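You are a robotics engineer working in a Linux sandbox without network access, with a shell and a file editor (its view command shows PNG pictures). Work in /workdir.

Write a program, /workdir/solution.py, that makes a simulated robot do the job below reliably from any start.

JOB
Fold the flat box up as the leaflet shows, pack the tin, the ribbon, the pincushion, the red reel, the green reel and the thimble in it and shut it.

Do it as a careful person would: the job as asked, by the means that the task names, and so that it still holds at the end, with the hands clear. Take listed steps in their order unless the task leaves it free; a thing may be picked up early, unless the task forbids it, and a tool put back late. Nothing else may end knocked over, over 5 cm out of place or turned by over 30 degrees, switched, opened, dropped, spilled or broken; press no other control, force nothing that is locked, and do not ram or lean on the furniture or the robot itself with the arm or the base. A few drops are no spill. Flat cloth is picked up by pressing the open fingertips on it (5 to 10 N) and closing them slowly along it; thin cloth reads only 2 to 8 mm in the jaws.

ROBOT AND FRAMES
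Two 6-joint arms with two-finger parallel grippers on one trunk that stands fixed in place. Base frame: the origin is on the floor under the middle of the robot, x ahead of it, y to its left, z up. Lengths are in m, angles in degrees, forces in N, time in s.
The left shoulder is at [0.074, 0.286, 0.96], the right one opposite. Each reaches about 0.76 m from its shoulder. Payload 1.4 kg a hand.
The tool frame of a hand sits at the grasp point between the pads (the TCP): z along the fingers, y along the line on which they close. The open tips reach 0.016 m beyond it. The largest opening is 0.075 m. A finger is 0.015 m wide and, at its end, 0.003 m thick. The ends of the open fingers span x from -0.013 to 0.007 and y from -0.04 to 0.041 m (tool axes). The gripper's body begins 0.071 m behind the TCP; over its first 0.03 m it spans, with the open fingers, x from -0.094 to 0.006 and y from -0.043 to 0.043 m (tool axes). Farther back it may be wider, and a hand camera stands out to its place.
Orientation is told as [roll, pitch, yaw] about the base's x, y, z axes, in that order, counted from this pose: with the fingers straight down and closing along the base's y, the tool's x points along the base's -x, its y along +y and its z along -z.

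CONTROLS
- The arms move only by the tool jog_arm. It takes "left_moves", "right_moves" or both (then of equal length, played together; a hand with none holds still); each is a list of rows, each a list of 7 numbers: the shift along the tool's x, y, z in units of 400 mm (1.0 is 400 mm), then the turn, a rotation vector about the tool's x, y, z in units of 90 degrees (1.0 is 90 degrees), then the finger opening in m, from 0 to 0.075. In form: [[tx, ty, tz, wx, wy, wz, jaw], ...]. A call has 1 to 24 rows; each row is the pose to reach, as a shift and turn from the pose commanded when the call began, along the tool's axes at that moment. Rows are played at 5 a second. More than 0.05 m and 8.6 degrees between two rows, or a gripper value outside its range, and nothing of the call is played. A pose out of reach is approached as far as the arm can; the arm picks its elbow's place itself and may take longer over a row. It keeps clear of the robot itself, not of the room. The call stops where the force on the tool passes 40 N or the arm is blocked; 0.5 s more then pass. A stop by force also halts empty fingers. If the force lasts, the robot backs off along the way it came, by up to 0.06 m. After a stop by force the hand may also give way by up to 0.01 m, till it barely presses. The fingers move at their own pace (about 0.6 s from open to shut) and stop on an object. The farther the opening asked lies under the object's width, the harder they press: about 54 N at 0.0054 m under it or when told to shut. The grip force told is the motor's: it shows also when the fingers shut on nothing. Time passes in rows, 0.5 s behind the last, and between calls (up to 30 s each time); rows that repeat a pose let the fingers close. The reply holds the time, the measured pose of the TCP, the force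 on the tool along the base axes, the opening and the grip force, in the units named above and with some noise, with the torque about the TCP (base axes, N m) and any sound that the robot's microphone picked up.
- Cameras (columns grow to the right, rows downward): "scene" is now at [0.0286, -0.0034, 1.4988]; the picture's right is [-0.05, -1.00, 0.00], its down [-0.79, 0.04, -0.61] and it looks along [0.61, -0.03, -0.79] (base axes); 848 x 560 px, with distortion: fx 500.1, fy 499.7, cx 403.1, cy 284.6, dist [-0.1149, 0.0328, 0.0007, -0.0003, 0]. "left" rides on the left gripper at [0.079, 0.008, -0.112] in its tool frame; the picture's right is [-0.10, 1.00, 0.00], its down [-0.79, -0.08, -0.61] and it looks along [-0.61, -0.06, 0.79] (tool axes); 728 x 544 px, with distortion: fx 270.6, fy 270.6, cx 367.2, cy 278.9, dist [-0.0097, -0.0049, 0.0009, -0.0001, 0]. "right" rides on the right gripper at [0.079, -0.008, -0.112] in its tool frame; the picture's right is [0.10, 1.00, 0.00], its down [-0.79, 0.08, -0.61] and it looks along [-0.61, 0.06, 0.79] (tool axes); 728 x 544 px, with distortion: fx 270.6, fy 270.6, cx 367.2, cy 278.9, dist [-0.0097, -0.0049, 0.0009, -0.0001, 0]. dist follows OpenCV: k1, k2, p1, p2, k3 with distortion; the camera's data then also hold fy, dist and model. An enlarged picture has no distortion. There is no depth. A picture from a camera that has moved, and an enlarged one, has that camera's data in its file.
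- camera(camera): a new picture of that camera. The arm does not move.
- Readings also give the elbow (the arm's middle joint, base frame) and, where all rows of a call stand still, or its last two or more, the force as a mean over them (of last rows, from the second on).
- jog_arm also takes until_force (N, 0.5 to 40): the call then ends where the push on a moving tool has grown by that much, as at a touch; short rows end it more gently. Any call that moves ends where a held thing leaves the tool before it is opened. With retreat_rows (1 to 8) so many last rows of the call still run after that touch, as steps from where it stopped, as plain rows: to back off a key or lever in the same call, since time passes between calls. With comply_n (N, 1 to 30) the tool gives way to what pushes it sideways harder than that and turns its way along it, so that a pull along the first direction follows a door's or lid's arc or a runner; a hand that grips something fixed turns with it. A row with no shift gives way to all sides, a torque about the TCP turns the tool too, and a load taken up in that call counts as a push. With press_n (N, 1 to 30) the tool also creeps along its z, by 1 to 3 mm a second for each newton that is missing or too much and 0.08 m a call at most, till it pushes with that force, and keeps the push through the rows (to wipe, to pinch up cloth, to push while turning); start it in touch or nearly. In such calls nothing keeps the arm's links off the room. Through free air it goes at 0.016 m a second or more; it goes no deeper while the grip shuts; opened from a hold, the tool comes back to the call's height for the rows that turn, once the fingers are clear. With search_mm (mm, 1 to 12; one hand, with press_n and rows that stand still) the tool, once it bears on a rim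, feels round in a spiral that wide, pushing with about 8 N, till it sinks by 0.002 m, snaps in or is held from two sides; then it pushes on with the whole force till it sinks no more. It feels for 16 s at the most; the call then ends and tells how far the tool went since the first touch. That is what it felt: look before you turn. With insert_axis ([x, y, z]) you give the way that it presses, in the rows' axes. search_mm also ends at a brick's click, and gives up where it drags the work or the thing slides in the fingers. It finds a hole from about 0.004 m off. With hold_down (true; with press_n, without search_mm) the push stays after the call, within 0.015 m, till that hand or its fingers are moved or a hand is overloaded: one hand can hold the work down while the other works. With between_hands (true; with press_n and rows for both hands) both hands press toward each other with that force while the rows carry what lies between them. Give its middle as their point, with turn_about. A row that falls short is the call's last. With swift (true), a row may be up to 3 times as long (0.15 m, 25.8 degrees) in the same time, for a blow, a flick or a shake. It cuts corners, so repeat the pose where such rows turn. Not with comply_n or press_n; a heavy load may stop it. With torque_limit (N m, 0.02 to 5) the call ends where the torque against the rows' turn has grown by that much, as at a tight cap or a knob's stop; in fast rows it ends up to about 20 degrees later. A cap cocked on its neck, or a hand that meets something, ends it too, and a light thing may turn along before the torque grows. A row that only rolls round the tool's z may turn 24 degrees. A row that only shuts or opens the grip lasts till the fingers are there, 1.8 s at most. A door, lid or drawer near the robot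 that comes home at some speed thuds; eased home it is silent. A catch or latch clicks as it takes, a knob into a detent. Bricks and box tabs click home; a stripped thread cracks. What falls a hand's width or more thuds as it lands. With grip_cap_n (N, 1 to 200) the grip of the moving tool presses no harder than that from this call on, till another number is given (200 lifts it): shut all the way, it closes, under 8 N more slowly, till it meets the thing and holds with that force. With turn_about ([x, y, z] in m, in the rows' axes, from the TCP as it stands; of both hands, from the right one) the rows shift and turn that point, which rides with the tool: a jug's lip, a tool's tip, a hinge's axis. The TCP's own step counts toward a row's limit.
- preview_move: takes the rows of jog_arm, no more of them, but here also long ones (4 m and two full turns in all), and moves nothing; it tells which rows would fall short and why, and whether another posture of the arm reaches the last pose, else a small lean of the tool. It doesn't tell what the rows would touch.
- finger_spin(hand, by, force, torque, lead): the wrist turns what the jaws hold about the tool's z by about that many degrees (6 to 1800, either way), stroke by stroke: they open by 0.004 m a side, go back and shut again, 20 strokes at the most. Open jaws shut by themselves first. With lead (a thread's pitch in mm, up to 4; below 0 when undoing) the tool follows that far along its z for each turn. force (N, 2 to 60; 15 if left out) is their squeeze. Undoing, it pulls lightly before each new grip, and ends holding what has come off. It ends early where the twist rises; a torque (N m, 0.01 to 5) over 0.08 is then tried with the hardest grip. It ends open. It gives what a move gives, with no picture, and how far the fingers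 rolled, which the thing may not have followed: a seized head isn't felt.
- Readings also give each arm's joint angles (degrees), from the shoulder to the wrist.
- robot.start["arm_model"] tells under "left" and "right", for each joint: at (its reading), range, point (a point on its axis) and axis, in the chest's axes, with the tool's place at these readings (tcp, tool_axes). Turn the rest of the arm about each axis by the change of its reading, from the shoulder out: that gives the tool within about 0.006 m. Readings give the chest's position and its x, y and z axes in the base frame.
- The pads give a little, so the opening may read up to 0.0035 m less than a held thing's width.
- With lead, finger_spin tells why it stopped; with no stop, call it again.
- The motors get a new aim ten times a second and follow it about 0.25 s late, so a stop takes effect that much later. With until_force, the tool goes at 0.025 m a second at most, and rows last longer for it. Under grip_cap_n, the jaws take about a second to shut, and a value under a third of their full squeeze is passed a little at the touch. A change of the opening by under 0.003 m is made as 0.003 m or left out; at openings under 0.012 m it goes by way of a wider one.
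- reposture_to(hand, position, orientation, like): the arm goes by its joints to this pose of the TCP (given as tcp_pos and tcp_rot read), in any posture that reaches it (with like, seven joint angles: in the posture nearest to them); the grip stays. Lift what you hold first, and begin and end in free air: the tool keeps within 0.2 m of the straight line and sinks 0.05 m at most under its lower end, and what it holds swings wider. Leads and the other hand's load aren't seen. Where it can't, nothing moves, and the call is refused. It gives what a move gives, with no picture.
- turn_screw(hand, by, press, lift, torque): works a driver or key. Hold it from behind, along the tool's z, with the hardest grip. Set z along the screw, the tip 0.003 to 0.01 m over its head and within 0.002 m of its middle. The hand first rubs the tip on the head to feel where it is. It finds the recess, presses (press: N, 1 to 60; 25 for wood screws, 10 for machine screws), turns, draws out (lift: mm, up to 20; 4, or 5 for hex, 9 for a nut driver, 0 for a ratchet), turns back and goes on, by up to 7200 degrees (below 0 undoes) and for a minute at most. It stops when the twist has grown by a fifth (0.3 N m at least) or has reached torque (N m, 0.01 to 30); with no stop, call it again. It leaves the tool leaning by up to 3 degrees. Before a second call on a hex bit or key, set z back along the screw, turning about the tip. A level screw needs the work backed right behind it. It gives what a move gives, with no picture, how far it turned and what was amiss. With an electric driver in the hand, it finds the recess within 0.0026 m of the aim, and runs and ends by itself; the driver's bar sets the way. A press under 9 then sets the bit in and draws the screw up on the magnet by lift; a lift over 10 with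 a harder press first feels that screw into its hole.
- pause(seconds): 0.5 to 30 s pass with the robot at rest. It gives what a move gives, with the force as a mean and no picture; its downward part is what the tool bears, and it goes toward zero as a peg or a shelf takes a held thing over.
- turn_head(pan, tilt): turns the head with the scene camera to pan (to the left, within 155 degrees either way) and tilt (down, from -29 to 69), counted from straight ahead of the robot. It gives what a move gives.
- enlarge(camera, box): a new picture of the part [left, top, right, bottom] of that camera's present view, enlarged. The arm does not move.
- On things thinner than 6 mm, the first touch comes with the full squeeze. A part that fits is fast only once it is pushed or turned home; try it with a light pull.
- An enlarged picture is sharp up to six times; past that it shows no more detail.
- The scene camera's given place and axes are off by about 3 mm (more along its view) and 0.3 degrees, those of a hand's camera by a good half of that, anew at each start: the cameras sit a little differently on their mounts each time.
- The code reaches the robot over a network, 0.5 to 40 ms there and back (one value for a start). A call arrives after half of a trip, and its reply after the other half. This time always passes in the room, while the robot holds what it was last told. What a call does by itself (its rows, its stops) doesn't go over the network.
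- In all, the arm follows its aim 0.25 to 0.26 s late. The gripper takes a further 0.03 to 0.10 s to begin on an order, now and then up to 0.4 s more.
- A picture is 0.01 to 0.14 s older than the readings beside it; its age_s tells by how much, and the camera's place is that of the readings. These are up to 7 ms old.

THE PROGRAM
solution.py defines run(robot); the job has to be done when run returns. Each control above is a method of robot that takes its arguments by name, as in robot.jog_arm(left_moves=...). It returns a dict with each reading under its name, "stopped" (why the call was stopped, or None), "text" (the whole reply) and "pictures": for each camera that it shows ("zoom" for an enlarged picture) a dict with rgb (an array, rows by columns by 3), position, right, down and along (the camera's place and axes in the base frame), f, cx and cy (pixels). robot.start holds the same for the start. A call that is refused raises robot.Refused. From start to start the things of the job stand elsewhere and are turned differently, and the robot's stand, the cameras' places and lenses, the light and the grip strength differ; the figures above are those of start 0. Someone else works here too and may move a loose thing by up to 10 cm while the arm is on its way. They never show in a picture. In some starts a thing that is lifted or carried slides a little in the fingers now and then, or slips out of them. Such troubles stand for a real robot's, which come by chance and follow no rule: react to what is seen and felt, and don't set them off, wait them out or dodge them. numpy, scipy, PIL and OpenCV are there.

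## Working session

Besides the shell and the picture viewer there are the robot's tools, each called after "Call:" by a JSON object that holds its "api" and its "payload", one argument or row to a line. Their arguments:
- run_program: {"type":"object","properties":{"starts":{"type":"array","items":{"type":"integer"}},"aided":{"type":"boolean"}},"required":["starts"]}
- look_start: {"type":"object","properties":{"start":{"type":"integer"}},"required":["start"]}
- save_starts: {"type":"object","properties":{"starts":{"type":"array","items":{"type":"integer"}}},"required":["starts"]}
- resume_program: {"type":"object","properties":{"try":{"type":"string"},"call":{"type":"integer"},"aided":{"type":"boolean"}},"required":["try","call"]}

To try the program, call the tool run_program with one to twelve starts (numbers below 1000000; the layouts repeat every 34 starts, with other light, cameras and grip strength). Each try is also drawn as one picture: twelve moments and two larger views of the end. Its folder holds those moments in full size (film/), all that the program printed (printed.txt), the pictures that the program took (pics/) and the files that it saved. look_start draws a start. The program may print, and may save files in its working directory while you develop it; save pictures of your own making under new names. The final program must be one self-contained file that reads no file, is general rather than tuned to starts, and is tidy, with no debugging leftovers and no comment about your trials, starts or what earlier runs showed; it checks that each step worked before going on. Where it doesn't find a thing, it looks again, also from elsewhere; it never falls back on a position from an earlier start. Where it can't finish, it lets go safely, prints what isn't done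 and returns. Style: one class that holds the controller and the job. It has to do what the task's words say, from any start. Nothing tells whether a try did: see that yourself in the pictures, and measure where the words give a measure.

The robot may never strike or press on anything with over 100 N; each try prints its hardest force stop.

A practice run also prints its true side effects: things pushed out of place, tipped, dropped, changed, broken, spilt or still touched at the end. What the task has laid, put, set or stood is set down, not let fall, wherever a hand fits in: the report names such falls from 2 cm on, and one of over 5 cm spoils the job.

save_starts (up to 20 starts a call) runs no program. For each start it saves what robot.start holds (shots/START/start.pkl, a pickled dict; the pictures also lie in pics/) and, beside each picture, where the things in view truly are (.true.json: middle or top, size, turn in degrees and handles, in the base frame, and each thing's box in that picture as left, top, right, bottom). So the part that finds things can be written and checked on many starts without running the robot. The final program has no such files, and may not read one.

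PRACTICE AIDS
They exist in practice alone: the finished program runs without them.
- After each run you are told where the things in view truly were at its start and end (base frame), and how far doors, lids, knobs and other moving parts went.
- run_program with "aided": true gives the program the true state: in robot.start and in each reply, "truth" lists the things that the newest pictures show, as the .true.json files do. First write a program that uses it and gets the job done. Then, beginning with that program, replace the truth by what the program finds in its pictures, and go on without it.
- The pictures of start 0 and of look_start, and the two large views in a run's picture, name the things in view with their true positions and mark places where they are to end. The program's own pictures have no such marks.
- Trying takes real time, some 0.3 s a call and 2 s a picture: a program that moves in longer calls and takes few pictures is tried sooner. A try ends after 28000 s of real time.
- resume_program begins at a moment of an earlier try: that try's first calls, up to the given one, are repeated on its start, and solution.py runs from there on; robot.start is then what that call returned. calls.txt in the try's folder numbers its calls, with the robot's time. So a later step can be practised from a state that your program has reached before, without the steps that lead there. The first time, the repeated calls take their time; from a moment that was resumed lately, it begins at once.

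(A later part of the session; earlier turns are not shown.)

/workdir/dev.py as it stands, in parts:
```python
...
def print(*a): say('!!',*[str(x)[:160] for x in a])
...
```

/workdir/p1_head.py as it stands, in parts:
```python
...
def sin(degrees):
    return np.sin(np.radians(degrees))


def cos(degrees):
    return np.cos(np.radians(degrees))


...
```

Call:
{"api": "run_program", "payload": {
  "starts": [171,172,173,174,176,177,178,181,184,187,188,189],
  "aided": true
}}

```text
start 171: the program ran to its end; ended at 1406 s after 1385 calls; force stops 0; side effects: none; picture: runs/077_start171/film.png
truly, at the start (base frame, m): flat box middle [0.425, 0.167, 0.741], turned -37.0 degrees; tin middle [0.568, -0.176, 0.75], turned 92.0 degrees; flat box inside top [0.426, 0.169, 0.743], turned -37.0 degrees; ribbon middle [0.633, -0.098, 0.75], turned 79.0 degrees; pincushion middle [0.293, -0.07, 0.754], turned 151.0 degrees; red reel middle [0.405, -0.065, 0.755], turned -73.0 degrees; green reel middle [0.385, -0.132, 0.755], turned 95.0 degrees; thimble middle [0.526, -0.234, 0.751], turned -91.0 degrees; flat box left front ear middle [0.279, 0.161, 0.741], turned to -0.0 degrees (shut 90.0, open 0.0); flat box front wall middle [0.369, 0.093, 0.741], turned to -0.0 degrees (shut 90.0, open 0.0); flat box wall top middle [0.351, 0.069, 0.741], turned to -0.0 degrees (shut 90.0, open 0.0); flat box inner wall middle [0.333, 0.045, 0.741], turned to -0.0 degrees (shut 90.0, open 0.0); flat box left side middle [0.334, 0.235, 0.741], turned to -0.0 degrees (shut 90.0, open 0.0); flat box right front ear middle [0.46, 0.025, 0.741], turned to -0.0 degrees (shut 90.0, open 0.0); flat box left back ear middle [0.39, 0.309, 0.741], turned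 to 0.0 degrees (shut 90.0, open 0.0); flat box back wall middle [0.48, 0.242, 0.741], turned to -0.0 degrees (shut 90.0, open 0.0)
truly, at the end (base frame, m): flat box middle [0.397, 0.098, 0.741], turned -1.0 degrees; flat box inside top [0.397, 0.1, 0.743], turned -1.0 degrees; flat box back wall middle [0.398, 0.166, 0.768], turned to 87.8 degrees (shut 90.0, open 0.0); flat box left lid wing middle [0.317, 0.105, 0.772], turned to 95.3 degrees (shut 90.0, open 0.0); flat box left side middle [0.31, 0.1, 0.768], turned to 89.8 degrees (shut 90.0, open 0.0); flat box lid middle [0.397, 0.105, 0.791], turned to 95.1 degrees (shut 90.0, open 0.0)
truly, parts that move: flat box left front ear turns from 90 (shut) to 0 (open) degrees: -0 at the start, -28.8 to 156.2 on the way, 89.6 at the end; flat box front wall turns from 90 (shut) to 0 (open) degrees: -0 at the start, -4.3 to 90.5 on the way, 89.5 at the end; flat box wall top turns from 90 (shut) to 0 (open) degrees: -0 at the start, -0.1 to 97.9 on the way, 85.1 at the end; flat box inner wall turns from 90 (shut) to 0 (open) degrees: -0 at the start, -0 to 106.8 on the way, 94.1 at the end; flat box left side turns from 90 (shut) to 0 (open) degrees: -0 at the start, -0 to 147.2 on the way, 89.8 at the end; flat box right front ear turns from 90 (shut) to 0 (open) degrees: -0 at the start, -21 to 155.1 on the way, 89.6 at the end; flat box left back ear turns from 90 (shut) to 0 (open) degrees: 0 at the start, -28.8 to 158.4 on the way, 89.8 at the end; flat box back wall turns from 90 (shut) to 0 (open) degrees: -0 at the start, -0.8 to 90.5 on the way, 87.8 at the end
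end done | 0 troubles, 1385 calls 1583 s

start 172: the program ran to its end; ended at 1464 s after 1473 calls; force stops 0; side effects: none; picture: runs/077_start172/film.png
truly, at the start (base frame, m): flat box middle [0.399, 0.187, 0.741], turned -29.0 degrees; tin middle [0.414, -0.072, 0.75], turned 104.0 degrees; flat box inside top [0.4, 0.189, 0.743], turned -29.0 degrees; ribbon middle [0.737, -0.075, 0.75], turned -150.0 degrees; pincushion middle [0.649, -0.081, 0.754], turned -31.0 degrees; red reel middle [0.637, 0.019, 0.755], turned 2.0 degrees; green reel middle [0.612, -0.161, 0.755], turned -144.0 degrees; thimble middle [0.365, -0.172, 0.751], turned -52.0 degrees; flat box front wall middle [0.354, 0.105, 0.741], turned to -0.0 degrees (shut 90.0, open 0.0); flat box wall top middle [0.34, 0.079, 0.741], turned to -0.0 degrees (shut 90.0, open 0.0); flat box left side middle [0.3, 0.241, 0.741], turned to -0.0 degrees (shut 90.0, open 0.0); flat box left front ear middle [0.256, 0.16, 0.741], turned to -0.0 degrees (shut 90.0, open 0.0); flat box inner wall middle [0.326, 0.053, 0.741], turned to -0.0 degrees (shut 90.0, open 0.0); flat box back wall middle [0.444, 0.269, 0.741], turned to -0.0 degrees (shut 90.0, open 0.0); flat box right side middle [0.498, 0.133, 0.741], turned to -0.0 degrees (shut 90.0, open 0.0); flat box right front ear middle [0.454, 0.052, 0.741], turned to -0.0 degrees (shut 90.0, open 0.0)
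truly, at the end (base frame, m): flat box middle [0.393, 0.101, 0.741], turned -1.0 degrees; flat box inside top [0.393, 0.103, 0.743], turned -1.0 degrees; flat box back wall middle [0.394, 0.169, 0.768], turned to 87.8 degrees (shut 90.0, open 0.0); flat box left lid wing middle [0.313, 0.108, 0.772], turned to 95.6 degrees (shut 90.0, open 0.0); flat box lid middle [0.393, 0.108, 0.791], turned to 95.2 degrees (shut 90.0, open 0.0); flat box left side middle [0.306, 0.103, 0.768], turned to 89.8 degrees (shut 90.0, open 0.0)
truly, parts that move: flat box front wall turns from 90 (shut) to 0 (open) degrees: -0 at the start, -4.5 to 90.5 on the way, 89.5 at the end; flat box wall top turns from 90 (shut) to 0 (open) degrees: -0 at the start, -0.1 to 98 on the way, 86.1 at the end; flat box left side turns from 90 (shut) to 0 (open) degrees: -0 at the start, -0 to 147 on the way, 89.8 at the end; flat box left front ear turns from 90 (shut) to 0 (open) degrees: -0 at the start, -28.4 to 155.9 on the way, 89.6 at the end; flat box inner wall turns from 90 (shut) to 0 (open) degrees: -0 at the start, -0 to 108.1 on the way, 93.2 at the end; flat box back wall turns from 90 (shut) to 0 (open) degrees: -0 at the start, -0.8 to 90.5 on the way, 87.8 at the end; flat box right side turns from 90 (shut) to 0 (open) degrees: -0 at the start, -0 to 144.5 on the way, 89.8 at the end; flat box right front ear turns from 90 (shut) to 0 (open) degrees: -0 at the start, -22.6 to 154 on the way, 89.6 at the end
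end done rib1 rr1 | 0 troubles, 1473 calls 1668 s

start 173: the program ran to its end; ended at 1465 s after 1453 calls; force stops 0; side effects: none; picture: runs/077_start173/film.png
truly, at the start (base frame, m): flat box middle [0.461, 0.24, 0.741], turned 45.0 degrees; tin middle [0.564, -0.054, 0.75], turned -175.0 degrees; flat box inside top [0.46, 0.241, 0.743], turned 45.0 degrees; ribbon middle [0.683, -0.071, 0.75], turned -20.0 degrees; pincushion middle [0.395, -0.073, 0.754], turned -77.0 degrees; red reel middle [0.31, -0.071, 0.755], turned -98.0 degrees; green reel middle [0.322, 0.054, 0.755], turned 121.0 degrees; thimble middle [0.486, -0.078, 0.751], turned -69.0 degrees; flat box left back ear middle [0.316, 0.226, 0.741], turned to 0.0 degrees (shut 90.0, open 0.0); flat box left side middle [0.381, 0.16, 0.741], turned to -0.0 degrees (shut 90.0, open 0.0); flat box back wall middle [0.396, 0.306, 0.741], turned to -0.0 degrees (shut 90.0, open 0.0); flat box left lid wing middle [0.259, 0.299, 0.741], turned to 0.0 degrees (shut 90.0, open 0.0); flat box left front ear middle [0.446, 0.095, 0.741], turned to -0.0 degrees (shut 90.0, open 0.0); flat box lid middle [0.334, 0.369, 0.741], turned to -0.0 degrees (shut 90.0, open 0.0); flat box front wall middle [0.527, 0.174, 0.741], turned to -0.0 degrees (shut 90.0, open 0.0); flat box wall top middle [0.548, 0.153, 0.741], turned to -0.0 degrees (shut 90.0, open 0.0)
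truly, at the end (base frame, m): flat box middle [0.401, 0.094, 0.741], turned 0.0 degrees; flat box inside top [0.401, 0.096, 0.743], turned 0.0 degrees; flat box back wall middle [0.402, 0.161, 0.768], turned to 87.8 degrees (shut 90.0, open 0.0); flat box left lid wing middle [0.322, 0.1, 0.772], turned to 98.3 degrees (shut 90.0, open 0.0); flat box left side middle [0.315, 0.095, 0.768], turned to 89.8 degrees (shut 90.0, open 0.0); flat box lid middle [0.401, 0.101, 0.791], turned to 95.2 degrees (shut 90.0, open 0.0)
truly, parts that move: flat box left back ear turns from 90 (shut) to 0 (open) degrees: 0 at the start, -29.8 to 158.1 on the way, 89.7 at the end; flat box left side turns from 90 (shut) to 0 (open) degrees: -0 at the start, -0 to 147.4 on the way, 89.8 at the end; flat box back wall turns from 90 (shut) to 0 (open) degrees: -0 at the start, -0.8 to 90.5 on the way, 87.8 at the end; flat box left lid wing turns from 90 (shut) to 0 (open) degrees: 0 at the start, 0 to 167.1 on the way, 98.3 at the end; flat box left front ear turns from 90 (shut) to 0 (open) degrees: -0 at the start, -29.9 to 156 on the way, 89.6 at the end; flat box lid turns from 90 (shut) to 0 (open) degrees: -0 at the start, -0.9 to 95.2 on the way, 95.2 at the end; flat box front wall turns from 90 (shut) to 0 (open) degrees: -0 at the start, -4.4 to 90.5 on the way, 89.5 at the end; flat box wall top turns from 90 (shut) to 0 (open) degrees: -0 at the start, -0.1 to 97 on the way, 86.6 at the end
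end done rib1 | 0 troubles, 1453 calls 1678 s

start 174: the program ran to its end; ended at 1571 s after 1567 calls; force stops 0; side effects: none; picture: runs/077_start174/film.png
truly, at the start (base frame, m): flat box middle [0.366, 0.056, 0.741], turned 6.0 degrees; tin middle [0.439, -0.204, 0.75], turned -148.0 degrees; flat box inside top [0.366, 0.058, 0.743], turned 6.0 degrees; ribbon middle [0.207, -0.166, 0.75], turned 111.0 degrees; pincushion middle [0.558, -0.152, 0.754], turned 159.0 degrees; red reel middle [0.635, -0.185, 0.755], turned 100.0 degrees; green reel middle [0.348, -0.22, 0.755], turned 179.0 degrees; thimble middle [0.291, -0.164, 0.751], turned 49.0 degrees; flat box left side middle [0.253, 0.044, 0.741], turned to -0.0 degrees (shut 90.0, open 0.0); flat box back wall middle [0.355, 0.149, 0.741], turned to -0.0 degrees (shut 90.0, open 0.0); flat box left back ear middle [0.243, 0.135, 0.741], turned to 0.0 degrees (shut 90.0, open 0.0); flat box front wall middle [0.376, -0.036, 0.741], turned to -0.0 degrees (shut 90.0, open 0.0); flat box inner wall middle [0.383, -0.095, 0.741], turned to -0.0 degrees (shut 90.0, open 0.0); flat box left front ear middle [0.264, -0.048, 0.741], turned to -0.0 degrees (shut 90.0, open 0.0); flat box wall top middle [0.38, -0.066, 0.741], turned to -0.0 degrees (shut 90.0, open 0.0); flat box right side middle [0.478, 0.069, 0.741], turned to -0.0 degrees (shut 90.0, open 0.0)
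truly, at the end (base frame, m): flat box middle [0.385, 0.094, 0.741], turned -1.0 degrees; flat box inside top [0.385, 0.096, 0.743], turned -1.0 degrees; flat box back wall middle [0.387, 0.162, 0.768], turned to 87.8 degrees (shut 90.0, open 0.0); flat box left lid wing middle [0.306, 0.101, 0.772], turned to 96.3 degrees (shut 90.0, open 0.0); flat box lid middle [0.386, 0.101, 0.791], turned to 95.2 degrees (shut 90.0, open 0.0); flat box left side middle [0.299, 0.097, 0.768], turned to 89.8 degrees (shut 90.0, open 0.0); leaflet middle [0.631, 0.231, 0.873], turned -89.0 degrees
truly, parts that move: flat box left side turns from 90 (shut) to 0 (open) degrees: -0 at the start, -0 to 147.2 on the way, 89.8 at the end; flat box back wall turns from 90 (shut) to 0 (open) degrees: -0 at the start, -0.7 to 90.5 on the way, 87.8 at the end; flat box left back ear turns from 90 (shut) to 0 (open) degrees: 0 at the start, -28.8 to 157.4 on the way, 89.7 at the end; flat box front wall turns from 90 (shut) to 0 (open) degrees: -0 at the start, -4.1 to 90.5 on the way, 89.5 at the end; flat box inner wall turns from 90 (shut) to 0 (open) degrees: -0 at the start, -0 to 106.6 on the way, 93.7 at the end; flat box left front ear turns from 90 (shut) to 0 (open) degrees: -0 at the start, -28.9 to 156.1 on the way, 89.6 at the end; flat box wall top turns from 90 (shut) to 0 (open) degrees: -0 at the start, -0.1 to 96.3 on the way, 85.5 at the end; flat box right side turns from 90 (shut) to 0 (open) degrees: -0 at the start, -0 to 146.9 on the way, 89 at the end
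end done fla2 rib1 rib2 | 1 troubles, 1567 calls 1754 s

start 176: the program ran to its end; ended at 1375 s after 1367 calls; force stops 0; side effects: none; picture: runs/077_start176/film.png
truly, at the start (base frame, m): flat box middle [0.442, 0.18, 0.741], turned -13.0 degrees; tin middle [0.577, -0.158, 0.75], turned 173.0 degrees; flat box inside top [0.442, 0.182, 0.743], turned -13.0 degrees; ribbon middle [0.447, -0.14, 0.75], turned -118.0 degrees; pincushion middle [0.3, -0.059, 0.754], turned -66.0 degrees; red reel middle [0.365, -0.13, 0.755], turned 62.0 degrees; green reel middle [0.68, -0.159, 0.755], turned 116.0 degrees; thimble middle [0.326, -0.195, 0.751], turned 103.0 degrees; flat box left front ear middle [0.311, 0.115, 0.741], turned to -0.0 degrees (shut 90.0, open 0.0); flat box left side middle [0.332, 0.205, 0.741], turned to -0.0 degrees (shut 90.0, open 0.0); flat box inner wall middle [0.408, 0.031, 0.741], turned to -0.0 degrees (shut 90.0, open 0.0); flat box wall top middle [0.415, 0.06, 0.741], turned to -0.0 degrees (shut 90.0, open 0.0); flat box front wall middle [0.421, 0.089, 0.741], turned to -0.0 degrees (shut 90.0, open 0.0); flat box left back ear middle [0.352, 0.295, 0.741], turned to 0.0 degrees (shut 90.0, open 0.0); flat box right front ear middle [0.532, 0.065, 0.741], turned to -0.0 degrees (shut 90.0, open 0.0); flat box back wall middle [0.463, 0.271, 0.741], turned to -0.0 degrees (shut 90.0, open 0.0)
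truly, at the end (base frame, m): flat box middle [0.392, 0.092, 0.741], turned -1.0 degrees; flat box inside top [0.392, 0.094, 0.743], turned -1.0 degrees; flat box back wall middle [0.392, 0.16, 0.768], turned to 87.8 degrees (shut 90.0, open 0.0); flat box left lid wing middle [0.313, 0.098, 0.772], turned to 98.5 degrees (shut 90.0, open 0.0); flat box lid middle [0.392, 0.099, 0.791], turned to 95.2 degrees (shut 90.0, open 0.0); flat box left side middle [0.305, 0.093, 0.768], turned to 89.8 degrees (shut 90.0, open 0.0)
truly, parts that move: flat box left front ear turns from 90 (shut) to 0 (open) degrees: -0 at the start, -42.4 to 155.2 on the way, 89.6 at the end; flat box left side turns from 90 (shut) to 0 (open) degrees: -0 at the start, -0 to 150.6 on the way, 89.8 at the end; flat box inner wall turns from 90 (shut) to 0 (open) degrees: -0 at the start, -0 to 108.1 on the way, 94.6 at the end; flat box wall top turns from 90 (shut) to 0 (open) degrees: -0 at the start, -0.1 to 95.8 on the way, 84.5 at the end; flat box front wall turns from 90 (shut) to 0 (open) degrees: -0 at the start, -4.2 to 90.5 on the way, 89.5 at the end; flat box left back ear turns from 90 (shut) to 0 (open) degrees: 0 at the start, -42.4 to 158.6 on the way, 89.6 at the end; flat box right front ear turns from 90 (shut) to 0 (open) degrees: -0 at the start, -22.2 to 157.3 on the way, 89.6 at the end; flat box back wall turns from 90 (shut) to 0 (open) degrees: -0 at the start, -0.7 to 90.5 on the way, 87.8 at the end
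end done gr1 | 1 troubles, 1367 calls 1590 s

start 177: the program ran to its end; ended at 1524 s after 1474 calls; force stops 0; side effects: none; picture: runs/077_start177/film.png
truly, at the start (base frame, m): flat box middle [0.314, 0.131, 0.741], turned -22.0 degrees; tin middle [0.335, -0.104, 0.75], turned -23.0 degrees; flat box inside top [0.315, 0.132, 0.743], turned -22.0 degrees; ribbon middle [0.5, 0.076, 0.75], turned 69.0 degrees; pincushion middle [0.638, -0.16, 0.754], turned -111.0 degrees; red reel middle [0.424, -0.147, 0.755], turned 27.0 degrees; green reel middle [0.557, -0.013, 0.755], turned 91.0 degrees; thimble middle [0.514, -0.105, 0.751], turned -39.0 degrees; flat box front wall middle [0.279, 0.044, 0.741], turned to -0.0 degrees (shut 90.0, open 0.0); flat box wall top middle [0.268, 0.016, 0.741], turned to -0.0 degrees (shut 90.0, open 0.0); flat box left front ear middle [0.174, 0.087, 0.741], turned to -0.0 degrees (shut 90.0, open 0.0); flat box inner wall middle [0.256, -0.011, 0.741], turned to -0.0 degrees (shut 90.0, open 0.0); flat box left side middle [0.209, 0.173, 0.741], turned to -0.0 degrees (shut 90.0, open 0.0); flat box right front ear middle [0.384, 0.002, 0.741], turned to -0.0 degrees (shut 90.0, open 0.0); flat box right side middle [0.419, 0.088, 0.741], turned to -0.0 degrees (shut 90.0, open 0.0); flat box back wall middle [0.349, 0.217, 0.741], turned to -0.0 degrees (shut 90.0, open 0.0)
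truly, at the end (base frame, m): flat box middle [0.396, 0.092, 0.741], turned -1.0 degrees; flat box inside top [0.396, 0.094, 0.743], turned -1.0 degrees; flat box back wall middle [0.397, 0.16, 0.768], turned to 87.8 degrees (shut 90.0, open 0.0); flat box left lid wing middle [0.317, 0.099, 0.772], turned to 96.8 degrees (shut 90.0, open 0.0); flat box lid middle [0.396, 0.099, 0.791], turned to 95.2 degrees (shut 90.0, open 0.0); flat box left side middle [0.31, 0.094, 0.768], turned to 89.8 degrees (shut 90.0, open 0.0)
truly, parts that move: flat box front wall turns from 90 (shut) to 0 (open) degrees: -0 at the start, -5.5 to 90.5 on the way, 89.5 at the end; flat box wall top turns from 90 (shut) to 0 (open) degrees: -0 at the start, -0 to 97.1 on the way, 87.3 at the end; flat box left front ear turns from 90 (shut) to 0 (open) degrees: -0 at the start, -33.4 to 156 on the way, 89.6 at the end; flat box inner wall turns from 90 (shut) to 0 (open) degrees: -0 at the start, -0 to 108 on the way, 92 at the end; flat box left side turns from 90 (shut) to 0 (open) degrees: -0 at the start, -0 to 148 on the way, 89.8 at the end; flat box right front ear turns from 90 (shut) to 0 (open) degrees: -0 at the start, -22.6 to 152.9 on the way, 89.6 at the end; flat box right side turns from 90 (shut) to 0 (open) degrees: -0 at the start, -0 to 144.5 on the way, 89.1 at the end; flat box back wall turns from 90 (shut) to 0 (open) degrees: -0 at the start, -0.8 to 90.5 on the way, 87.8 at the end
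end done mr1 | 0 troubles, 1474 calls 1724 s

start 178: the program ran to its end; ended at 1420 s after 1439 calls; force stops 0; side effects: none; picture: runs/077_start178/film.png
truly, at the start (base frame, m): flat box middle [0.423, 0.067, 0.741], turned 0.0 degrees; tin middle [0.371, -0.24, 0.75], turned -156.0 degrees; flat box inside top [0.423, 0.069, 0.743], turned 0.0 degrees; ribbon middle [0.275, -0.219, 0.75], turned 103.0 degrees; pincushion middle [0.475, -0.302, 0.754], turned 110.0 degrees; red reel middle [0.57, -0.18, 0.755], turned 156.0 degrees; green reel middle [0.472, -0.18, 0.755], turned 93.0 degrees; thimble middle [0.299, -0.292, 0.751], turned 72.0 degrees; flat box left front ear middle [0.31, -0.026, 0.741], turned to -0.0 degrees (shut 90.0, open 0.0); flat box left side middle [0.31, 0.067, 0.741], turned to -0.0 degrees (shut 90.0, open 0.0); flat box front wall middle [0.423, -0.026, 0.741], turned to -0.0 degrees (shut 90.0, open 0.0); flat box left back ear middle [0.31, 0.159, 0.741], turned to 0.0 degrees (shut 90.0, open 0.0); flat box wall top middle [0.424, -0.056, 0.741], turned to -0.0 degrees (shut 90.0, open 0.0); flat box inner wall middle [0.424, -0.085, 0.741], turned to -0.0 degrees (shut 90.0, open 0.0); flat box back wall middle [0.423, 0.16, 0.741], turned to -0.0 degrees (shut 90.0, open 0.0); flat box left lid wing middle [0.32, 0.251, 0.741], turned to 0.0 degrees (shut 90.0, open 0.0)
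truly, at the end (base frame, m): flat box middle [0.394, 0.097, 0.741], turned 0.0 degrees; flat box inside top [0.394, 0.099, 0.743], turned 0.0 degrees; flat box back wall middle [0.395, 0.165, 0.768], turned to 87.8 degrees (shut 90.0, open 0.0); flat box left lid wing middle [0.314, 0.103, 0.771], turned to 94.5 degrees (shut 90.0, open 0.0); flat box lid middle [0.394, 0.104, 0.791], turned to 95.2 degrees (shut 90.0, open 0.0); flat box left side middle [0.308, 0.098, 0.768], turned to 89.8 degrees (shut 90.0, open 0.0)
truly, parts that move: flat box left front ear turns from 90 (shut) to 0 (open) degrees: -0 at the start, -28.3 to 155.3 on the way, 89.6 at the end; flat box left side turns from 90 (shut) to 0 (open) degrees: -0 at the start, -0 to 147 on the way, 89.8 at the end; flat box front wall turns from 90 (shut) to 0 (open) degrees: -0 at the start, -4.7 to 90.5 on the way, 89.5 at the end; flat box left back ear turns from 90 (shut) to 0 (open) degrees: 0 at the start, -28.3 to 158.8 on the way, 89.6 at the end; flat box wall top turns from 90 (shut) to 0 (open) degrees: -0 at the start, -0.1 to 97.3 on the way, 86.8 at the end; flat box inner wall turns from 90 (shut) to 0 (open) degrees: -0 at the start, -0 to 107.7 on the way, 92.4 at the end; flat box back wall turns from 90 (shut) to 0 (open) degrees: -0 at the start, -0.8 to 90.5 on the way, 87.8 at the end; flat box left lid wing turns from 90 (shut) to 0 (open) degrees: 0 at the start, 0 to 161.2 on the way, 94.5 at the end
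end done | 0 troubles, 1439 calls 1601 s

start 181: the program ran to its end; ended at 1431 s after 1392 calls; force stops 0; side effects: none; picture: runs/077_start181/film.png
truly, at the start (base frame, m): flat box middle [0.437, 0.22, 0.741], turned -23.0 degrees; tin middle [0.606, -0.156, 0.75], turned 62.0 degrees; flat box inside top [0.438, 0.222, 0.743], turned -23.0 degrees; ribbon middle [0.596, -0.048, 0.75], turned -133.0 degrees; pincushion middle [0.449, -0.15, 0.754], turned -83.0 degrees; red reel middle [0.463, -0.048, 0.755], turned 129.0 degrees; green reel middle [0.514, -0.118, 0.755], turned -10.0 degrees; thimble middle [0.326, -0.024, 0.751], turned 38.0 degrees; flat box left front ear middle [0.297, 0.179, 0.741], turned to -0.0 degrees (shut 90.0, open 0.0); flat box inner wall middle [0.377, 0.08, 0.741], turned to -0.0 degrees (shut 90.0, open 0.0); flat box wall top middle [0.389, 0.107, 0.741], turned to -0.0 degrees (shut 90.0, open 0.0); flat box front wall middle [0.401, 0.134, 0.741], turned to -0.0 degrees (shut 90.0, open 0.0); flat box left side middle [0.333, 0.264, 0.741], turned to -0.0 degrees (shut 90.0, open 0.0); flat box right front ear middle [0.505, 0.09, 0.741], turned to -0.0 degrees (shut 90.0, open 0.0); flat box left back ear middle [0.37, 0.349, 0.741], turned to 0.0 degrees (shut 90.0, open 0.0); flat box right side middle [0.542, 0.175, 0.741], turned to -0.0 degrees (shut 90.0, open 0.0)
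truly, at the end (base frame, m): flat box middle [0.395, 0.103, 0.741], turned 0.0 degrees; flat box inside top [0.395, 0.105, 0.743], turned 0.0 degrees; flat box back wall middle [0.396, 0.171, 0.768], turned to 87.8 degrees (shut 90.0, open 0.0); flat box left lid wing middle [0.315, 0.109, 0.771], turned to 94.3 degrees (shut 90.0, open 0.0); flat box lid middle [0.396, 0.11, 0.791], turned to 95.2 degrees (shut 90.0, open 0.0); flat box left side middle [0.309, 0.104, 0.768], turned to 89.8 degrees (shut 90.0, open 0.0)
truly, parts that move: flat box left front ear turns from 90 (shut) to 0 (open) degrees: -0 at the start, -28.2 to 155.4 on the way, 89.6 at the end; flat box inner wall turns from 90 (shut) to 0 (open) degrees: -0 at the start, -0 to 110.3 on the way, 93.5 at the end; flat box wall top turns from 90 (shut) to 0 (open) degrees: -0 at the start, -0.1 to 97.5 on the way, 85.7 at the end; flat box front wall turns from 90 (shut) to 0 (open) degrees: -0 at the start, -4 to 90.5 on the way, 89.5 at the end; flat box left side turns from 90 (shut) to 0 (open) degrees: -0 at the start, -0 to 147 on the way, 89.8 at the end; flat box right front ear turns from 90 (shut) to 0 (open) degrees: -0 at the start, -7.7 to 156.5 on the way, 89.6 at the end; flat box left back ear turns from 90 (shut) to 0 (open) degrees: 0 at the start, -28.2 to 157.7 on the way, 89.7 at the end; flat box right side turns from 90 (shut) to 0 (open) degrees: -0 at the start, -0 to 143.9 on the way, 89 at the end
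end done ?top | 0 troubles, 1392 calls 1646 s

start 184: the program ran to its end; ended at 1558 s after 1511 calls; force stops 0; side effects: none; picture: runs/077_start184/film.png
truly, at the start (base frame, m): flat box middle [0.336, 0.217, 0.741], turned 138.0 degrees; tin middle [0.291, -0.182, 0.75], turned -69.0 degrees; flat box inside top [0.335, 0.216, 0.743], turned 138.0 degrees; ribbon middle [0.645, -0.188, 0.75], turned -109.0 degrees; pincushion middle [0.545, -0.108, 0.754], turned -165.0 degrees; red reel middle [0.417, -0.08, 0.755], turned -58.0 degrees; green reel middle [0.419, -0.15, 0.755], turned -132.0 degrees; thimble middle [0.515, -0.219, 0.751], turned -107.0 degrees; flat box lid middle [0.214, 0.083, 0.741], turned to -0.0 degrees (shut 90.0, open 0.0); flat box left lid wing middle [0.287, 0.012, 0.741], turned to 0.0 degrees (shut 90.0, open 0.0); flat box back wall middle [0.273, 0.148, 0.741], turned to -0.0 degrees (shut 90.0, open 0.0); flat box left back ear middle [0.358, 0.073, 0.741], turned to 0.0 degrees (shut 90.0, open 0.0); flat box lid flap middle [0.158, 0.021, 0.741], turned to 0.0 degrees (shut 90.0, open 0.0); flat box right lid wing middle [0.137, 0.149, 0.741], turned to 0.0 degrees (shut 90.0, open 0.0); flat box left side middle [0.42, 0.141, 0.741], turned to -0.0 degrees (shut 90.0, open 0.0); flat box right back ear middle [0.19, 0.225, 0.741], turned to 0.0 degrees (shut 90.0, open 0.0)
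truly, at the end (base frame, m): flat box middle [0.39, 0.097, 0.741], turned -2.0 degrees; flat box inside top [0.39, 0.099, 0.743], turned -2.0 degrees; flat box back wall middle [0.392, 0.165, 0.768], turned to 87.8 degrees (shut 90.0, open 0.0); flat box left lid wing middle [0.31, 0.104, 0.772], turned to 97.8 degrees (shut 90.0, open 0.0); flat box left side middle [0.303, 0.1, 0.768], turned to 89.8 degrees (shut 90.0, open 0.0); flat box lid middle [0.39, 0.104, 0.791], turned to 95.2 degrees (shut 90.0, open 0.0)
truly, parts that move: flat box lid turns from 90 (shut) to 0 (open) degrees: -0 at the start, -1 to 95.3 on the way, 95.2 at the end; flat box left lid wing turns from 90 (shut) to 0 (open) degrees: 0 at the start, 0 to 165.9 on the way, 97.8 at the end; flat box back wall turns from 90 (shut) to 0 (open) degrees: -0 at the start, -0.7 to 90.5 on the way, 87.8 at the end; flat box left back ear turns from 90 (shut) to 0 (open) degrees: 0 at the start, -30.8 to 158.4 on the way, 89.6 at the end; flat box lid flap turns from 90 (shut) to 0 (open) degrees: 0 at the start, 0 to 120.7 on the way, 84.5 at the end; flat box right lid wing turns from 90 (shut) to 0 (open) degrees: 0 at the start, 0 to 172 on the way, 100.2 at the end; flat box left side turns from 90 (shut) to 0 (open) degrees: -0 at the start, -0 to 147.6 on the way, 89.8 at the end; flat box right back ear turns from 90 (shut) to 0 (open) degrees: 0 at the start, -18.5 to 159 on the way, 89.6 at the end
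end done box2 box3 box4 fs2 | 0 troubles, 1511 calls 1769 s

start 187: the program ran to its end; ended at 1448 s after 1376 calls; force stops 0; side effects: none; picture: runs/077_start187/film.png
truly, at the start (base frame, m): flat box middle [0.357, 0.23, 0.741], turned 51.0 degrees; tin middle [0.412, -0.062, 0.75], turned -99.0 degrees; flat box inside top [0.356, 0.231, 0.743], turned 51.0 degrees; ribbon middle [0.517, -0.16, 0.75], turned 39.0 degrees; pincushion middle [0.294, 0.023, 0.754], turned -50.0 degrees; red reel middle [0.644, -0.047, 0.755], turned 180.0 degrees; green reel middle [0.422, -0.133, 0.755], turned 152.0 degrees; thimble middle [0.6, 0.003, 0.751], turned 60.0 degrees; flat box left side middle [0.286, 0.142, 0.741], turned to 0.0 degrees (shut 90.0, open 0.0); flat box left front ear middle [0.359, 0.084, 0.741], turned to -0.0 degrees (shut 90.0, open 0.0); flat box left back ear middle [0.214, 0.2, 0.741], turned to 0.0 degrees (shut 90.0, open 0.0); flat box front wall middle [0.43, 0.172, 0.741], turned to -0.0 degrees (shut 90.0, open 0.0); flat box wall top middle [0.453, 0.153, 0.741], turned to -0.0 degrees (shut 90.0, open 0.0); flat box back wall middle [0.284, 0.289, 0.741], turned to -0.0 degrees (shut 90.0, open 0.0); flat box inner wall middle [0.476, 0.135, 0.741], turned to -0.0 degrees (shut 90.0, open 0.0); flat box left lid wing middle [0.15, 0.266, 0.741], turned to 0.0 degrees (shut 90.0, open 0.0)
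truly, at the end (base frame, m): flat box middle [0.398, 0.1, 0.741], turned 0.0 degrees; flat box inside top [0.398, 0.102, 0.743], turned 0.0 degrees; flat box back wall middle [0.398, 0.167, 0.768], turned to 87.8 degrees (shut 90.0, open 0.0); flat box left lid wing middle [0.318, 0.105, 0.772], turned to 97.0 degrees (shut 90.0, open 0.0); flat box lid middle [0.398, 0.107, 0.791], turned to 95.2 degrees (shut 90.0, open 0.0); flat box left side middle [0.311, 0.1, 0.768], turned to 89.8 degrees (shut 90.0, open 0.0)
truly, parts that move: flat box left side turns from 90 (shut) to 0 (open) degrees: 0 at the start, 0 to 146.9 on the way, 89.8 at the end; flat box left front ear turns from 90 (shut) to 0 (open) degrees: -0 at the start, -19.4 to 156.2 on the way, 89.6 at the end; flat box left back ear turns from 90 (shut) to 0 (open) degrees: 0 at the start, -27.9 to 158.5 on the way, 89.6 at the end; flat box front wall turns from 90 (shut) to 0 (open) degrees: -0 at the start, -2.4 to 90.5 on the way, 89.5 at the end; flat box wall top turns from 90 (shut) to 0 (open) degrees: -0 at the start, -0.1 to 97.8 on the way, 87.6 at the end; flat box back wall turns from 90 (shut) to 0 (open) degrees: -0 at the start, -0.7 to 90.5 on the way, 87.8 at the end; flat box inner wall turns from 90 (shut) to 0 (open) degrees: -0 at the start, -0 to 107.5 on the way, 91.6 at the end; flat box left lid wing turns from 90 (shut) to 0 (open) degrees: 0 at the start, 0 to 164.6 on the way, 97 at the end
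end done rr1 | 0 troubles, 1376 calls 1657 s

start 188: the program ran to its end; ended at 1378 s after 1330 calls; force stops 0; side effects: none; picture: runs/077_start188/film.png
truly, at the start (base frame, m): flat box middle [0.461, 0.174, 0.741], turned 27.0 degrees; tin middle [0.486, -0.19, 0.75], turned -147.0 degrees; flat box inside top [0.461, 0.176, 0.743], turned 27.0 degrees; ribbon middle [0.571, -0.22, 0.75], turned -178.0 degrees; pincushion middle [0.312, -0.168, 0.754], turned -159.0 degrees; red reel middle [0.518, -0.07, 0.755], turned -16.0 degrees; green reel middle [0.627, -0.143, 0.755], turned -85.0 degrees; thimble middle [0.359, -0.227, 0.751], turned -61.0 degrees; flat box left side middle [0.36, 0.124, 0.741], turned to -0.0 degrees (shut 90.0, open 0.0); flat box left front ear middle [0.402, 0.041, 0.741], turned to -0.0 degrees (shut 90.0, open 0.0); flat box left back ear middle [0.319, 0.207, 0.741], turned to 0.0 degrees (shut 90.0, open 0.0); flat box left lid wing middle [0.288, 0.294, 0.741], turned to 0.0 degrees (shut 90.0, open 0.0); flat box front wall middle [0.503, 0.091, 0.741], turned to -0.0 degrees (shut 90.0, open 0.0); flat box back wall middle [0.42, 0.258, 0.741], turned to -0.0 degrees (shut 90.0, open 0.0); flat box wall top middle [0.516, 0.064, 0.741], turned to -0.0 degrees (shut 90.0, open 0.0); flat box inner wall middle [0.529, 0.038, 0.741], turned to -0.0 degrees (shut 90.0, open 0.0)
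truly, at the end (base frame, m): flat box middle [0.394, 0.104, 0.741], turned 0.0 degrees; flat box inside top [0.394, 0.106, 0.743], turned 0.0 degrees; taped thread box middle [0.06, 0.796, 0.917], turned 0.0 degrees; flat box back wall middle [0.395, 0.172, 0.768], turned to 87.8 degrees (shut 90.0, open 0.0); flat box left lid wing middle [0.314, 0.109, 0.771], turned to 95.9 degrees (shut 90.0, open 0.0); flat box lid middle [0.394, 0.111, 0.791], turned to 95.2 degrees (shut 90.0, open 0.0); flat box left side middle [0.308, 0.104, 0.768], turned to 89.8 degrees (shut 90.0, open 0.0)
truly, parts that move: flat box left side turns from 90 (shut) to 0 (open) degrees: -0 at the start, -0 to 147.4 on the way, 89.8 at the end; flat box left front ear turns from 90 (shut) to 0 (open) degrees: -0 at the start, -30 to 155.7 on the way, 89.6 at the end; flat box left back ear turns from 90 (shut) to 0 (open) degrees: 0 at the start, -29.9 to 158.3 on the way, 89.6 at the end; flat box left lid wing turns from 90 (shut) to 0 (open) degrees: 0 at the start, 0 to 164 on the way, 95.9 at the end; flat box front wall turns from 90 (shut) to 0 (open) degrees: -0 at the start, -3.6 to 90.5 on the way, 89.5 at the end; flat box back wall turns from 90 (shut) to 0 (open) degrees: -0 at the start, -0.8 to 90.5 on the way, 87.8 at the end; flat box wall top turns from 90 (shut) to 0 (open) degrees: -0 at the start, -0.1 to 96.6 on the way, 88.9 at the end; flat box inner wall turns from 90 (shut) to 0 (open) degrees: -0 at the start, -0 to 107.1 on the way, 90.3 at the end
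end done | 0 troubles, 1330 calls 1559 s

start 189: the program ran to its end; ended at 1542 s after 1494 calls; force stops 0; side effects: none; picture: runs/077_start189/film.png
truly, at the start (base frame, m): flat box middle [0.356, 0.097, 0.741], turned -3.0 degrees; tin middle [0.455, -0.147, 0.75], turned -59.0 degrees; flat box inside top [0.356, 0.099, 0.743], turned -3.0 degrees; ribbon middle [0.536, -0.123, 0.75], turned -149.0 degrees; pincushion middle [0.611, -0.041, 0.754], turned -13.0 degrees; red reel middle [0.578, -0.215, 0.755], turned -128.0 degrees; green reel middle [0.695, -0.074, 0.755], turned -25.0 degrees; thimble middle [0.322, -0.168, 0.751], turned -140.0 degrees; flat box left side middle [0.243, 0.103, 0.741], turned to -0.0 degrees (shut 90.0, open 0.0); flat box back wall middle [0.361, 0.19, 0.741], turned to -0.0 degrees (shut 90.0, open 0.0); flat box left back ear middle [0.249, 0.196, 0.741], turned to 0.0 degrees (shut 90.0, open 0.0); flat box front wall middle [0.351, 0.004, 0.741], turned to -0.0 degrees (shut 90.0, open 0.0); flat box left front ear middle [0.238, 0.011, 0.741], turned to -0.0 degrees (shut 90.0, open 0.0); flat box wall top middle [0.349, -0.026, 0.741], turned to -0.0 degrees (shut 90.0, open 0.0); flat box right side middle [0.469, 0.091, 0.741], turned to -0.0 degrees (shut 90.0, open 0.0); flat box inner wall middle [0.347, -0.055, 0.741], turned to -0.0 degrees (shut 90.0, open 0.0)
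truly, at the end (base frame, m): flat box middle [0.394, 0.093, 0.741], turned -1.0 degrees; flat box inside top [0.394, 0.094, 0.743], turned -1.0 degrees; flat box back wall middle [0.395, 0.16, 0.768], turned to 87.8 degrees (shut 90.0, open 0.0); flat box left lid wing middle [0.314, 0.099, 0.771], turned to 94.6 degrees (shut 90.0, open 0.0); flat box lid middle [0.394, 0.1, 0.791], turned to 95.2 degrees (shut 90.0, open 0.0); flat box left side middle [0.307, 0.094, 0.768], turned to 89.8 degrees (shut 90.0, open 0.0)
truly, parts that move: flat box left side turns from 90 (shut) to 0 (open) degrees: -0 at the start, -0 to 149.7 on the way, 89.8 at the end; flat box back wall turns from 90 (shut) to 0 (open) degrees: -0 at the start, -0.6 to 90.5 on the way, 87.8 at the end; flat box left back ear turns from 90 (shut) to 0 (open) degrees: 0 at the start, -39.6 to 158.4 on the way, 89.6 at the end; flat box front wall turns from 90 (shut) to 0 (open) degrees: -0 at the start, -4 to 90.5 on the way, 89.5 at the end; flat box left front ear turns from 90 (shut) to 0 (open) degrees: -0 at the start, -39.6 to 155.1 on the way, 89.6 at the end; flat box wall top turns from 90 (shut) to 0 (open) degrees: -0 at the start, -0.1 to 95.3 on the way, 86.4 at the end; flat box right side turns from 90 (shut) to 0 (open) degrees: -0 at the start, -0 to 143.7 on the way, 89.8 at the end; flat box inner wall turns from 90 (shut) to 0 (open) degrees: -0 at the start, -0 to 108 on the way, 92.9 at the end
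end done fla2 fla3 gr1 gr2 | 1 troubles, 1494 calls 1753 s
```

```bash
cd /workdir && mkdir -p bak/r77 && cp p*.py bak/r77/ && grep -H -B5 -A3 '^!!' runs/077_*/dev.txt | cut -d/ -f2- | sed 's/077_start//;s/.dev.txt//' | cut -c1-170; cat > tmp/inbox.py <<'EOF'
import sys,glob,pickle,numpy as np
for d in sorted(glob.glob(f'runs/{int(sys.argv[1]):03d}_*')):
    T={}
    for l in pickle.load(open(d+'/log.pkl','rb')):
        t={x['name']:x for x in l['truth'] or []}
        if 'flat box' in t:
            b=t['flat box'];a=np.radians(b['yaw']);R=np.array([[np.cos(a),np.sin(a),0],[-np.sin(a),np.cos(a),0],[0,0,1]])
            for n in('tin','ribbon','pincushion','red reel','green reel','thimble'):
                if n in t: T[n]=(R@np.subtract(t[n]['centre'],b['centre'])*1000).round().astype(int).tolist(),t[n].get('tilt')
    print(d[-3:],all(abs(p[0])<80 and abs(p[1])<60 and p[2]<20 for p,_ in T.values()),len(T),'max tilt',max(t or 0 for _,t in T.values()))
EOF
python3 tmp/inbox.py 76; python3 tmp/inbox.py 77
```

```text
174-  1240 S (388,97,-0.4) off(-1,1,1 y-0.6) c [0]
174-  1243 things rib[ 1 -2] pin[ 4 -2] red[ 3 -2] gre[ 2 -2] thi[ 2 -1] in:tin[-42  25  12]
174- > packing the ribbon 1 1243
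174-   way ribbon [ 297. -126.] (30, 0) 0 jaw 75 room 18 head 56
174-   seen [-49.5  22. ]
174:!! packing the ribbon: the ribbon has been moved
174-  1253 S (388,97,-0.4) off(-1,1,1 y-0.6) c [0]
174-  1256 things rib[ 1 -2] pin[ 3 -2] red[ 3 -2] gre[ 2 -2] thi[ 3 -3] in:tin[-42  25  12]
174- > packing the ribbon 2 1256
--
176-  1192 S (393,96,0.5) off(0,0,1 y-0.5) ns=98/89 c [0]
176-  1195 things gre[ 4 -1] thi[ 3 -3] in:red[-51 -19  17]
176- > packing the green reel 0 1195
176-   way green reel [ 684. -160.] (40, 0) 0 jaw 62 room 39 head 13
176-   seen [-69.4 -40.5]
176:!! packing the green reel: the green reel has been moved
176-  1205 S (393,96,0.4) off(0,0,1 y-0.4) ns=98/89 c [0]
176-  1208 things gre[ 2 -1] thi[ 3 -3] in:red[-51 -19  17]
176- > packing the green reel 1 1208
--
189-  1262 things gre[5 1] thi[ 4 -3] in:red[-52 -27  17]
189- > packing the green reel 0 1262
189-   way green reel [700. -73.] (40, 0) 0 jaw 62 room 36 head 20
189-   seen [12.8  2.2]
189-   1280 picked r(318,-166,20.7) e(5,1,4) w0.0 f(-0,-0,1) top=86 box(-2,0,1 y-0 t0)
189:!! packing the green reel: the fingers hold 0 mm instead of the green reel
189-  1287 S (394,98,-0.9) off(-2,-0,1 y-0.1) c [0]
189-  1290 things gre[4 1] thi[ 4 -3] in:red[-52 -27  17]
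189- > packing the green reel 1 1290
136 True 6 max tilt 0
141 True 6 max tilt 0
145 True 6 max tilt 0
146 True 6 max tilt 0
148 True 6 max tilt 0
149 True 6 max tilt 0
151 True 6 max tilt 0
152 True 6 max tilt 0
171 True 6 max tilt 0
172 True 6 max tilt 0
173 True 6 max tilt 0
174 True 6 max tilt 0
176 True 6 max tilt 0
177 True 6 max tilt 0
178 True 6 max tilt 0
181 True 6 max tilt 0
184 True 6 max tilt 0
187 True 6 max tilt 90
188 True 6 max tilt 0
189 True 6 max tilt 0
```

```bash
cd /workdir && sed -n '/^# flap/,/^# back/p' runs/077_start189/dev.txt | cut -c1-150; sed -n '/^# far/,/^# near/p' runs/077_start184/dev.txt | cut -c1-150; grep -h -E 'stopped|SHORT' runs/077_*/dev.txt | cut -c1-110 | sort | uniq -c | sort -rn | head -8
```

```text
# flap 858 t841
 > folding the flap 0 858
  863 g r [-1.8  0.9  0. ] off(-3,1,2 y-0.6)
  878 g l [ 0.8 -0.8 -0. ] off(-2,0,2 y-0.7)
   893 lift l(-6,214,33.4) e(2,-24,4) w49.5 f(5,2,-1) box(-2,0,2 y-1 t0)
  906 S (398,103,0.8) off(-2,-0,2 y-0.8) top=82/87 fla=0/0 c [0, 0, 0]
 > folding the flap 1 906
  911 g r [-1.3  1.   0. ] off(-2,1,2 y-0.6)
  926 g l [ 0.8 -1.2 -0. ] off(-2,-0,2 y-0.7)
   941 lift l(13,211,33.9) e(1,-26,5) w49.5 f(4,1,-2) box(-4,-2,2 y-2 t0)
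  954 S (396,102,-0.1) off(-2,-1,2 y-0.9) top=81/87 fla=1/0 c [0, 0, 0]
 > folding the flap 2 954
  959 g r [-0.4  0.6  0. ] off(-2,0,2 y-0.7)
  972 g l [-0.2 -0.3 -0. ] off(-2,-0,2 y-0.7)
   987 lift l(-19,245,39.0) e(3,7,9) w50.2 f(3,7,3) fla=50 box(-2,-0,2 y-1 t0)
  1000 S (395,102,-0.2) off(-1,-1,2 y-0.8) top=80/87 fla=22/22 c [0, 0, 0]
 > folding the flap 3 1000
  1005 g r [-1.4  1.   0. ] off(-2,0,2 y-0.6)
  1020 g l [ 0.7 -0.3 -0. ] off(-2,0,2 y-0.7)
   1031 upright l(13,222,34.8) e(5,1,4) w44.0 f(4,4,0) fla=88 box(-2,0,2 y-1 t0)
   1039 over l(13,212,29.8) e(5,-2,1) w29.7 f(2,4,3) fla=122 box(-2,0,2 y-1 t0)
  1052 S (396,101,-0.2) off(-2,0,2 y-0.8) top=81/86 fla=71/70 c [0, 0, 0]
# back 1052 t1026
# far 208 t225
 > folding the far side 0 208
  213 g r [-0.   0.3 -0.1] off(-1,0,2 y-0.3)
  228 g l [-7.  -1.  -0.4] off(-7,-0,1 y-0.4)
   243 lift l(46,2,37.7) e(-39,10,-0) w49.9 f(5,-1,-2) fs=8 box(-9,2,1 y2 t0)
  256 S (395,226,3.7) off(-1,1,2 y0.3) fs=8/nan fbe=0/nan ffe=0/nan c [0, 0, 0]
 > folding the far side 1 256
  261 g r [-0.1 -0.9 -0.2] off(-1,0,2 y0.0)
  274 g l [-4.3 -1.8 -0.3] off(-5,-0,1 y-0.1)
   289 lift l(88,13,41.9) e(3,1,5) w50.2 f(9,-0,1) fs=52 box(-6,2,1 y1 t0)
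  302 S (396,229,5.1) off(-2,1,2 y-0.1) fs=24/nan fbe=1/nan ffe=0/0 c [0, 0, 0]
 > folding the far side 2 302
  307 g r [-0.1 -0.8  0. ] off(-1,0,2 y-0.4)
  322 g l [-3.6  1.1 -0. ] off(-5,1,1 y-0.3)
   333 upright l(61,26,43.6) e(-1,-2,1) w43.7 f(7,1,-1) fs=87 box(-5,2,1 y-0 t0)
   347 over l(35,28,27.1) e(-3,-0,2) w31.6 f(4,0,10) fs=143 fbe=-18 box(-6,2,1 y1 t0)
  360 S (395,231,5.6) off(-2,1,2 y0.4) fs=85/nan fbe=-6/nan ffe=-7/-6 c [0, 0, 0]
# near 360 t361
      2    stopped stopped in row 4 (right hand): the held thing left the tool; the commanded pose is now the measured
```

```bash
cd /workdir && sed -n '/^# pack/,/^# shut/p' runs/077_start187/dev.txt | grep -vE ' S \(| g r' | cut -c1-150 | tail -32; echo; sed -n '/packing the green reel 0/,/packing the thimble 0/p' runs/077_start189/dev.txt | cut -c1-140; python3 - <<'EOF'
import pickle
for l in pickle.load(open('runs/077_start187/log.pkl','rb')):
    for t in l['truth'] or []:
        if t['name'] in('red reel','green reel','thimble') and t.get('tilt',0)>10: print(l['count'],t['name'],t['centre'],t['tilt']);break
    else: continue
    break
EOF
```

```text
 > packing the pincushion 0 1096
   way pincushion [299. -71.] (30, 0) 0 jaw 75 room 14 head 54
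   seen [0.7 1.9]
   1108 picked r(-97,-178,9.0) e(-3,-5,-3) w43.5 f(0,-1,5) top=88 box(-2,-1,1 y-0 t0)
   1122 set r(42,26,13.1) e(0,-2,1) w43.5 f(2,1,8) top=88 box(-2,0,1 y-0 t0)
  1138 things red[ 3 -1] gre[ 2 -1] thi[ 4 -1] in:pin[38 27 16]
 > packing the red reel 0 1138
   way red reel [647. -48.] (40, 0) 0 jaw 62 room 14 head 23
   seen [8.7 3.4]
   1150 picked r(249,-148,14.8) e(-2,2,-2) w30.7 f(-0,-1,1) top=88 box(-2,-1,1 y0 t0)
   way red reel [605. -75.] (40, 0) 0 jaw 62 room 18 head 22
   1157 set r(202,-178,13.3) e(-4,-1,-2) w30.7 f(0,-0,5) top=88 box(-2,-1,1 y0 t0)
  1171 things red[ 2 -1] gre[ 2 -1] thi[ 3 -2] in:pin[38 27 16]
 > packing the red reel 1 1171
   way red reel [599. -76.] (30, 0) 0 jaw 62 room 35 head 23
   seen [5.3 1.9]
   1183 picked r(198,-177,11.6) e(-4,1,-5) w30.7 f(-6,-2,2) top=88 box(-1,-1,1 y0 t0)
   1199 set r(-44,-15,30.5) e(6,7,16) w30.7 f(-1,-3,10) top=88 box(0,-3,1 y0 t0)
  1215 things gre[ 2 -1] thi[ 3 -1] in:red[-46 -32  18]
 > packing the green reel 0 1215
   way green reel [ 424. -134.] (30, 0) 0 jaw 62 room 43 head 25
   seen [3.2 0.7]
   1227 picked r(23,-236,13.4) e(-4,1,-4) w30.7 f(-1,0,4) top=88 box(-2,-1,1 y0 t0)
   1237 set r(49,-26,16.8) e(-1,-4,0) w30.7 f(2,1,8) top=88 box(-0,-1,1 y0 t0)
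  1251 things thi[ 3 -1] in:gre[ 48 -24  17]
 > packing the thimble 0 1251
   way thimble [603.   2.] (30, 0) 0 jaw 48 room 30 head 29
   seen [-2.6 -2.6]
   1265 picked r(202,-102,9.6) e(-1,0,-3) w17.8 f(1,1,3) top=88 box(-3,-1,1 y-0 t0)
   1277 set r(-3,25,10.3) e(-3,-5,-2) w17.6 f(0,-0,6) top=88 box(-1,-2,1 y-0 t0)
  1291 things in:thi[-2 26 13]
# shut 1291 t1331

 > packing the green reel 0 1262
   way green reel [700. -73.] (40, 0) 0 jaw 62 room 36 head 20
   seen [12.8  2.2]
   1280 picked r(318,-166,20.7) e(5,1,4) w0.0 f(-0,-0,1) top=86 box(-2,0,1 y-0 t0)
!! packing the green reel: the fingers hold 0 mm instead of the green reel
  1287 S (394,98,-0.9) off(-2,-0,1 y-0.1) c [0]
  1290 things gre[4 1] thi[ 4 -3] in:red[-52 -27  17]
 > packing the green reel 1 1290
   way green reel [708. -53.] (50, 0) 0 jaw 62 room 14 head 21
   seen [20.4  7.8]
   1306 picked r(328,-139,18.7) e(1,4,2) w30.8 f(-5,-3,2) box(-2,-0,1 y-0 t0)
   way green reel [610. -90.] (50, 0) 0 jaw 62 room 14 head 21
   1315 set r(209,-183,10.4) e(-10,2,-8) w30.8 f(-1,0,4) top=86 box(-2,-0,1 y-0 t0)
  1326 S (394,98,-0.9) off(-2,-0,1 y-0.1) c [0]
  1329 things gre[4 0] thi[ 4 -3] in:red[-52 -27  17]
 > packing the green reel 2 1329
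   way green reel [598. -88.] (30, 0) 0 jaw 62 room 43 head 22
   seen [4.2 1.2]
   1341 picked r(214,-178,15.5) e(-2,2,-1) w30.6 f(-3,-1,3) top=86 box(-2,-0,1 y-0 t0)
  1346 g r [ 1.9 -0.9 -0. ] off(-0,-1,1 y0.0)
   1355 set r(48,-24,17.4) e(-2,-2,-1) w30.6 f(3,-0,7) top=86 box(-0,-1,1 y0 t0)
  1368 S (396,97,-0.2) off(-1,0,1 y-0.8) c [0]
  1371 things thi[ 5 -2] in:gre[ 46 -31  17]
 > packing the thimble 0 1371
1212 red reel [0.352, 0.07, 0.759] 90
```

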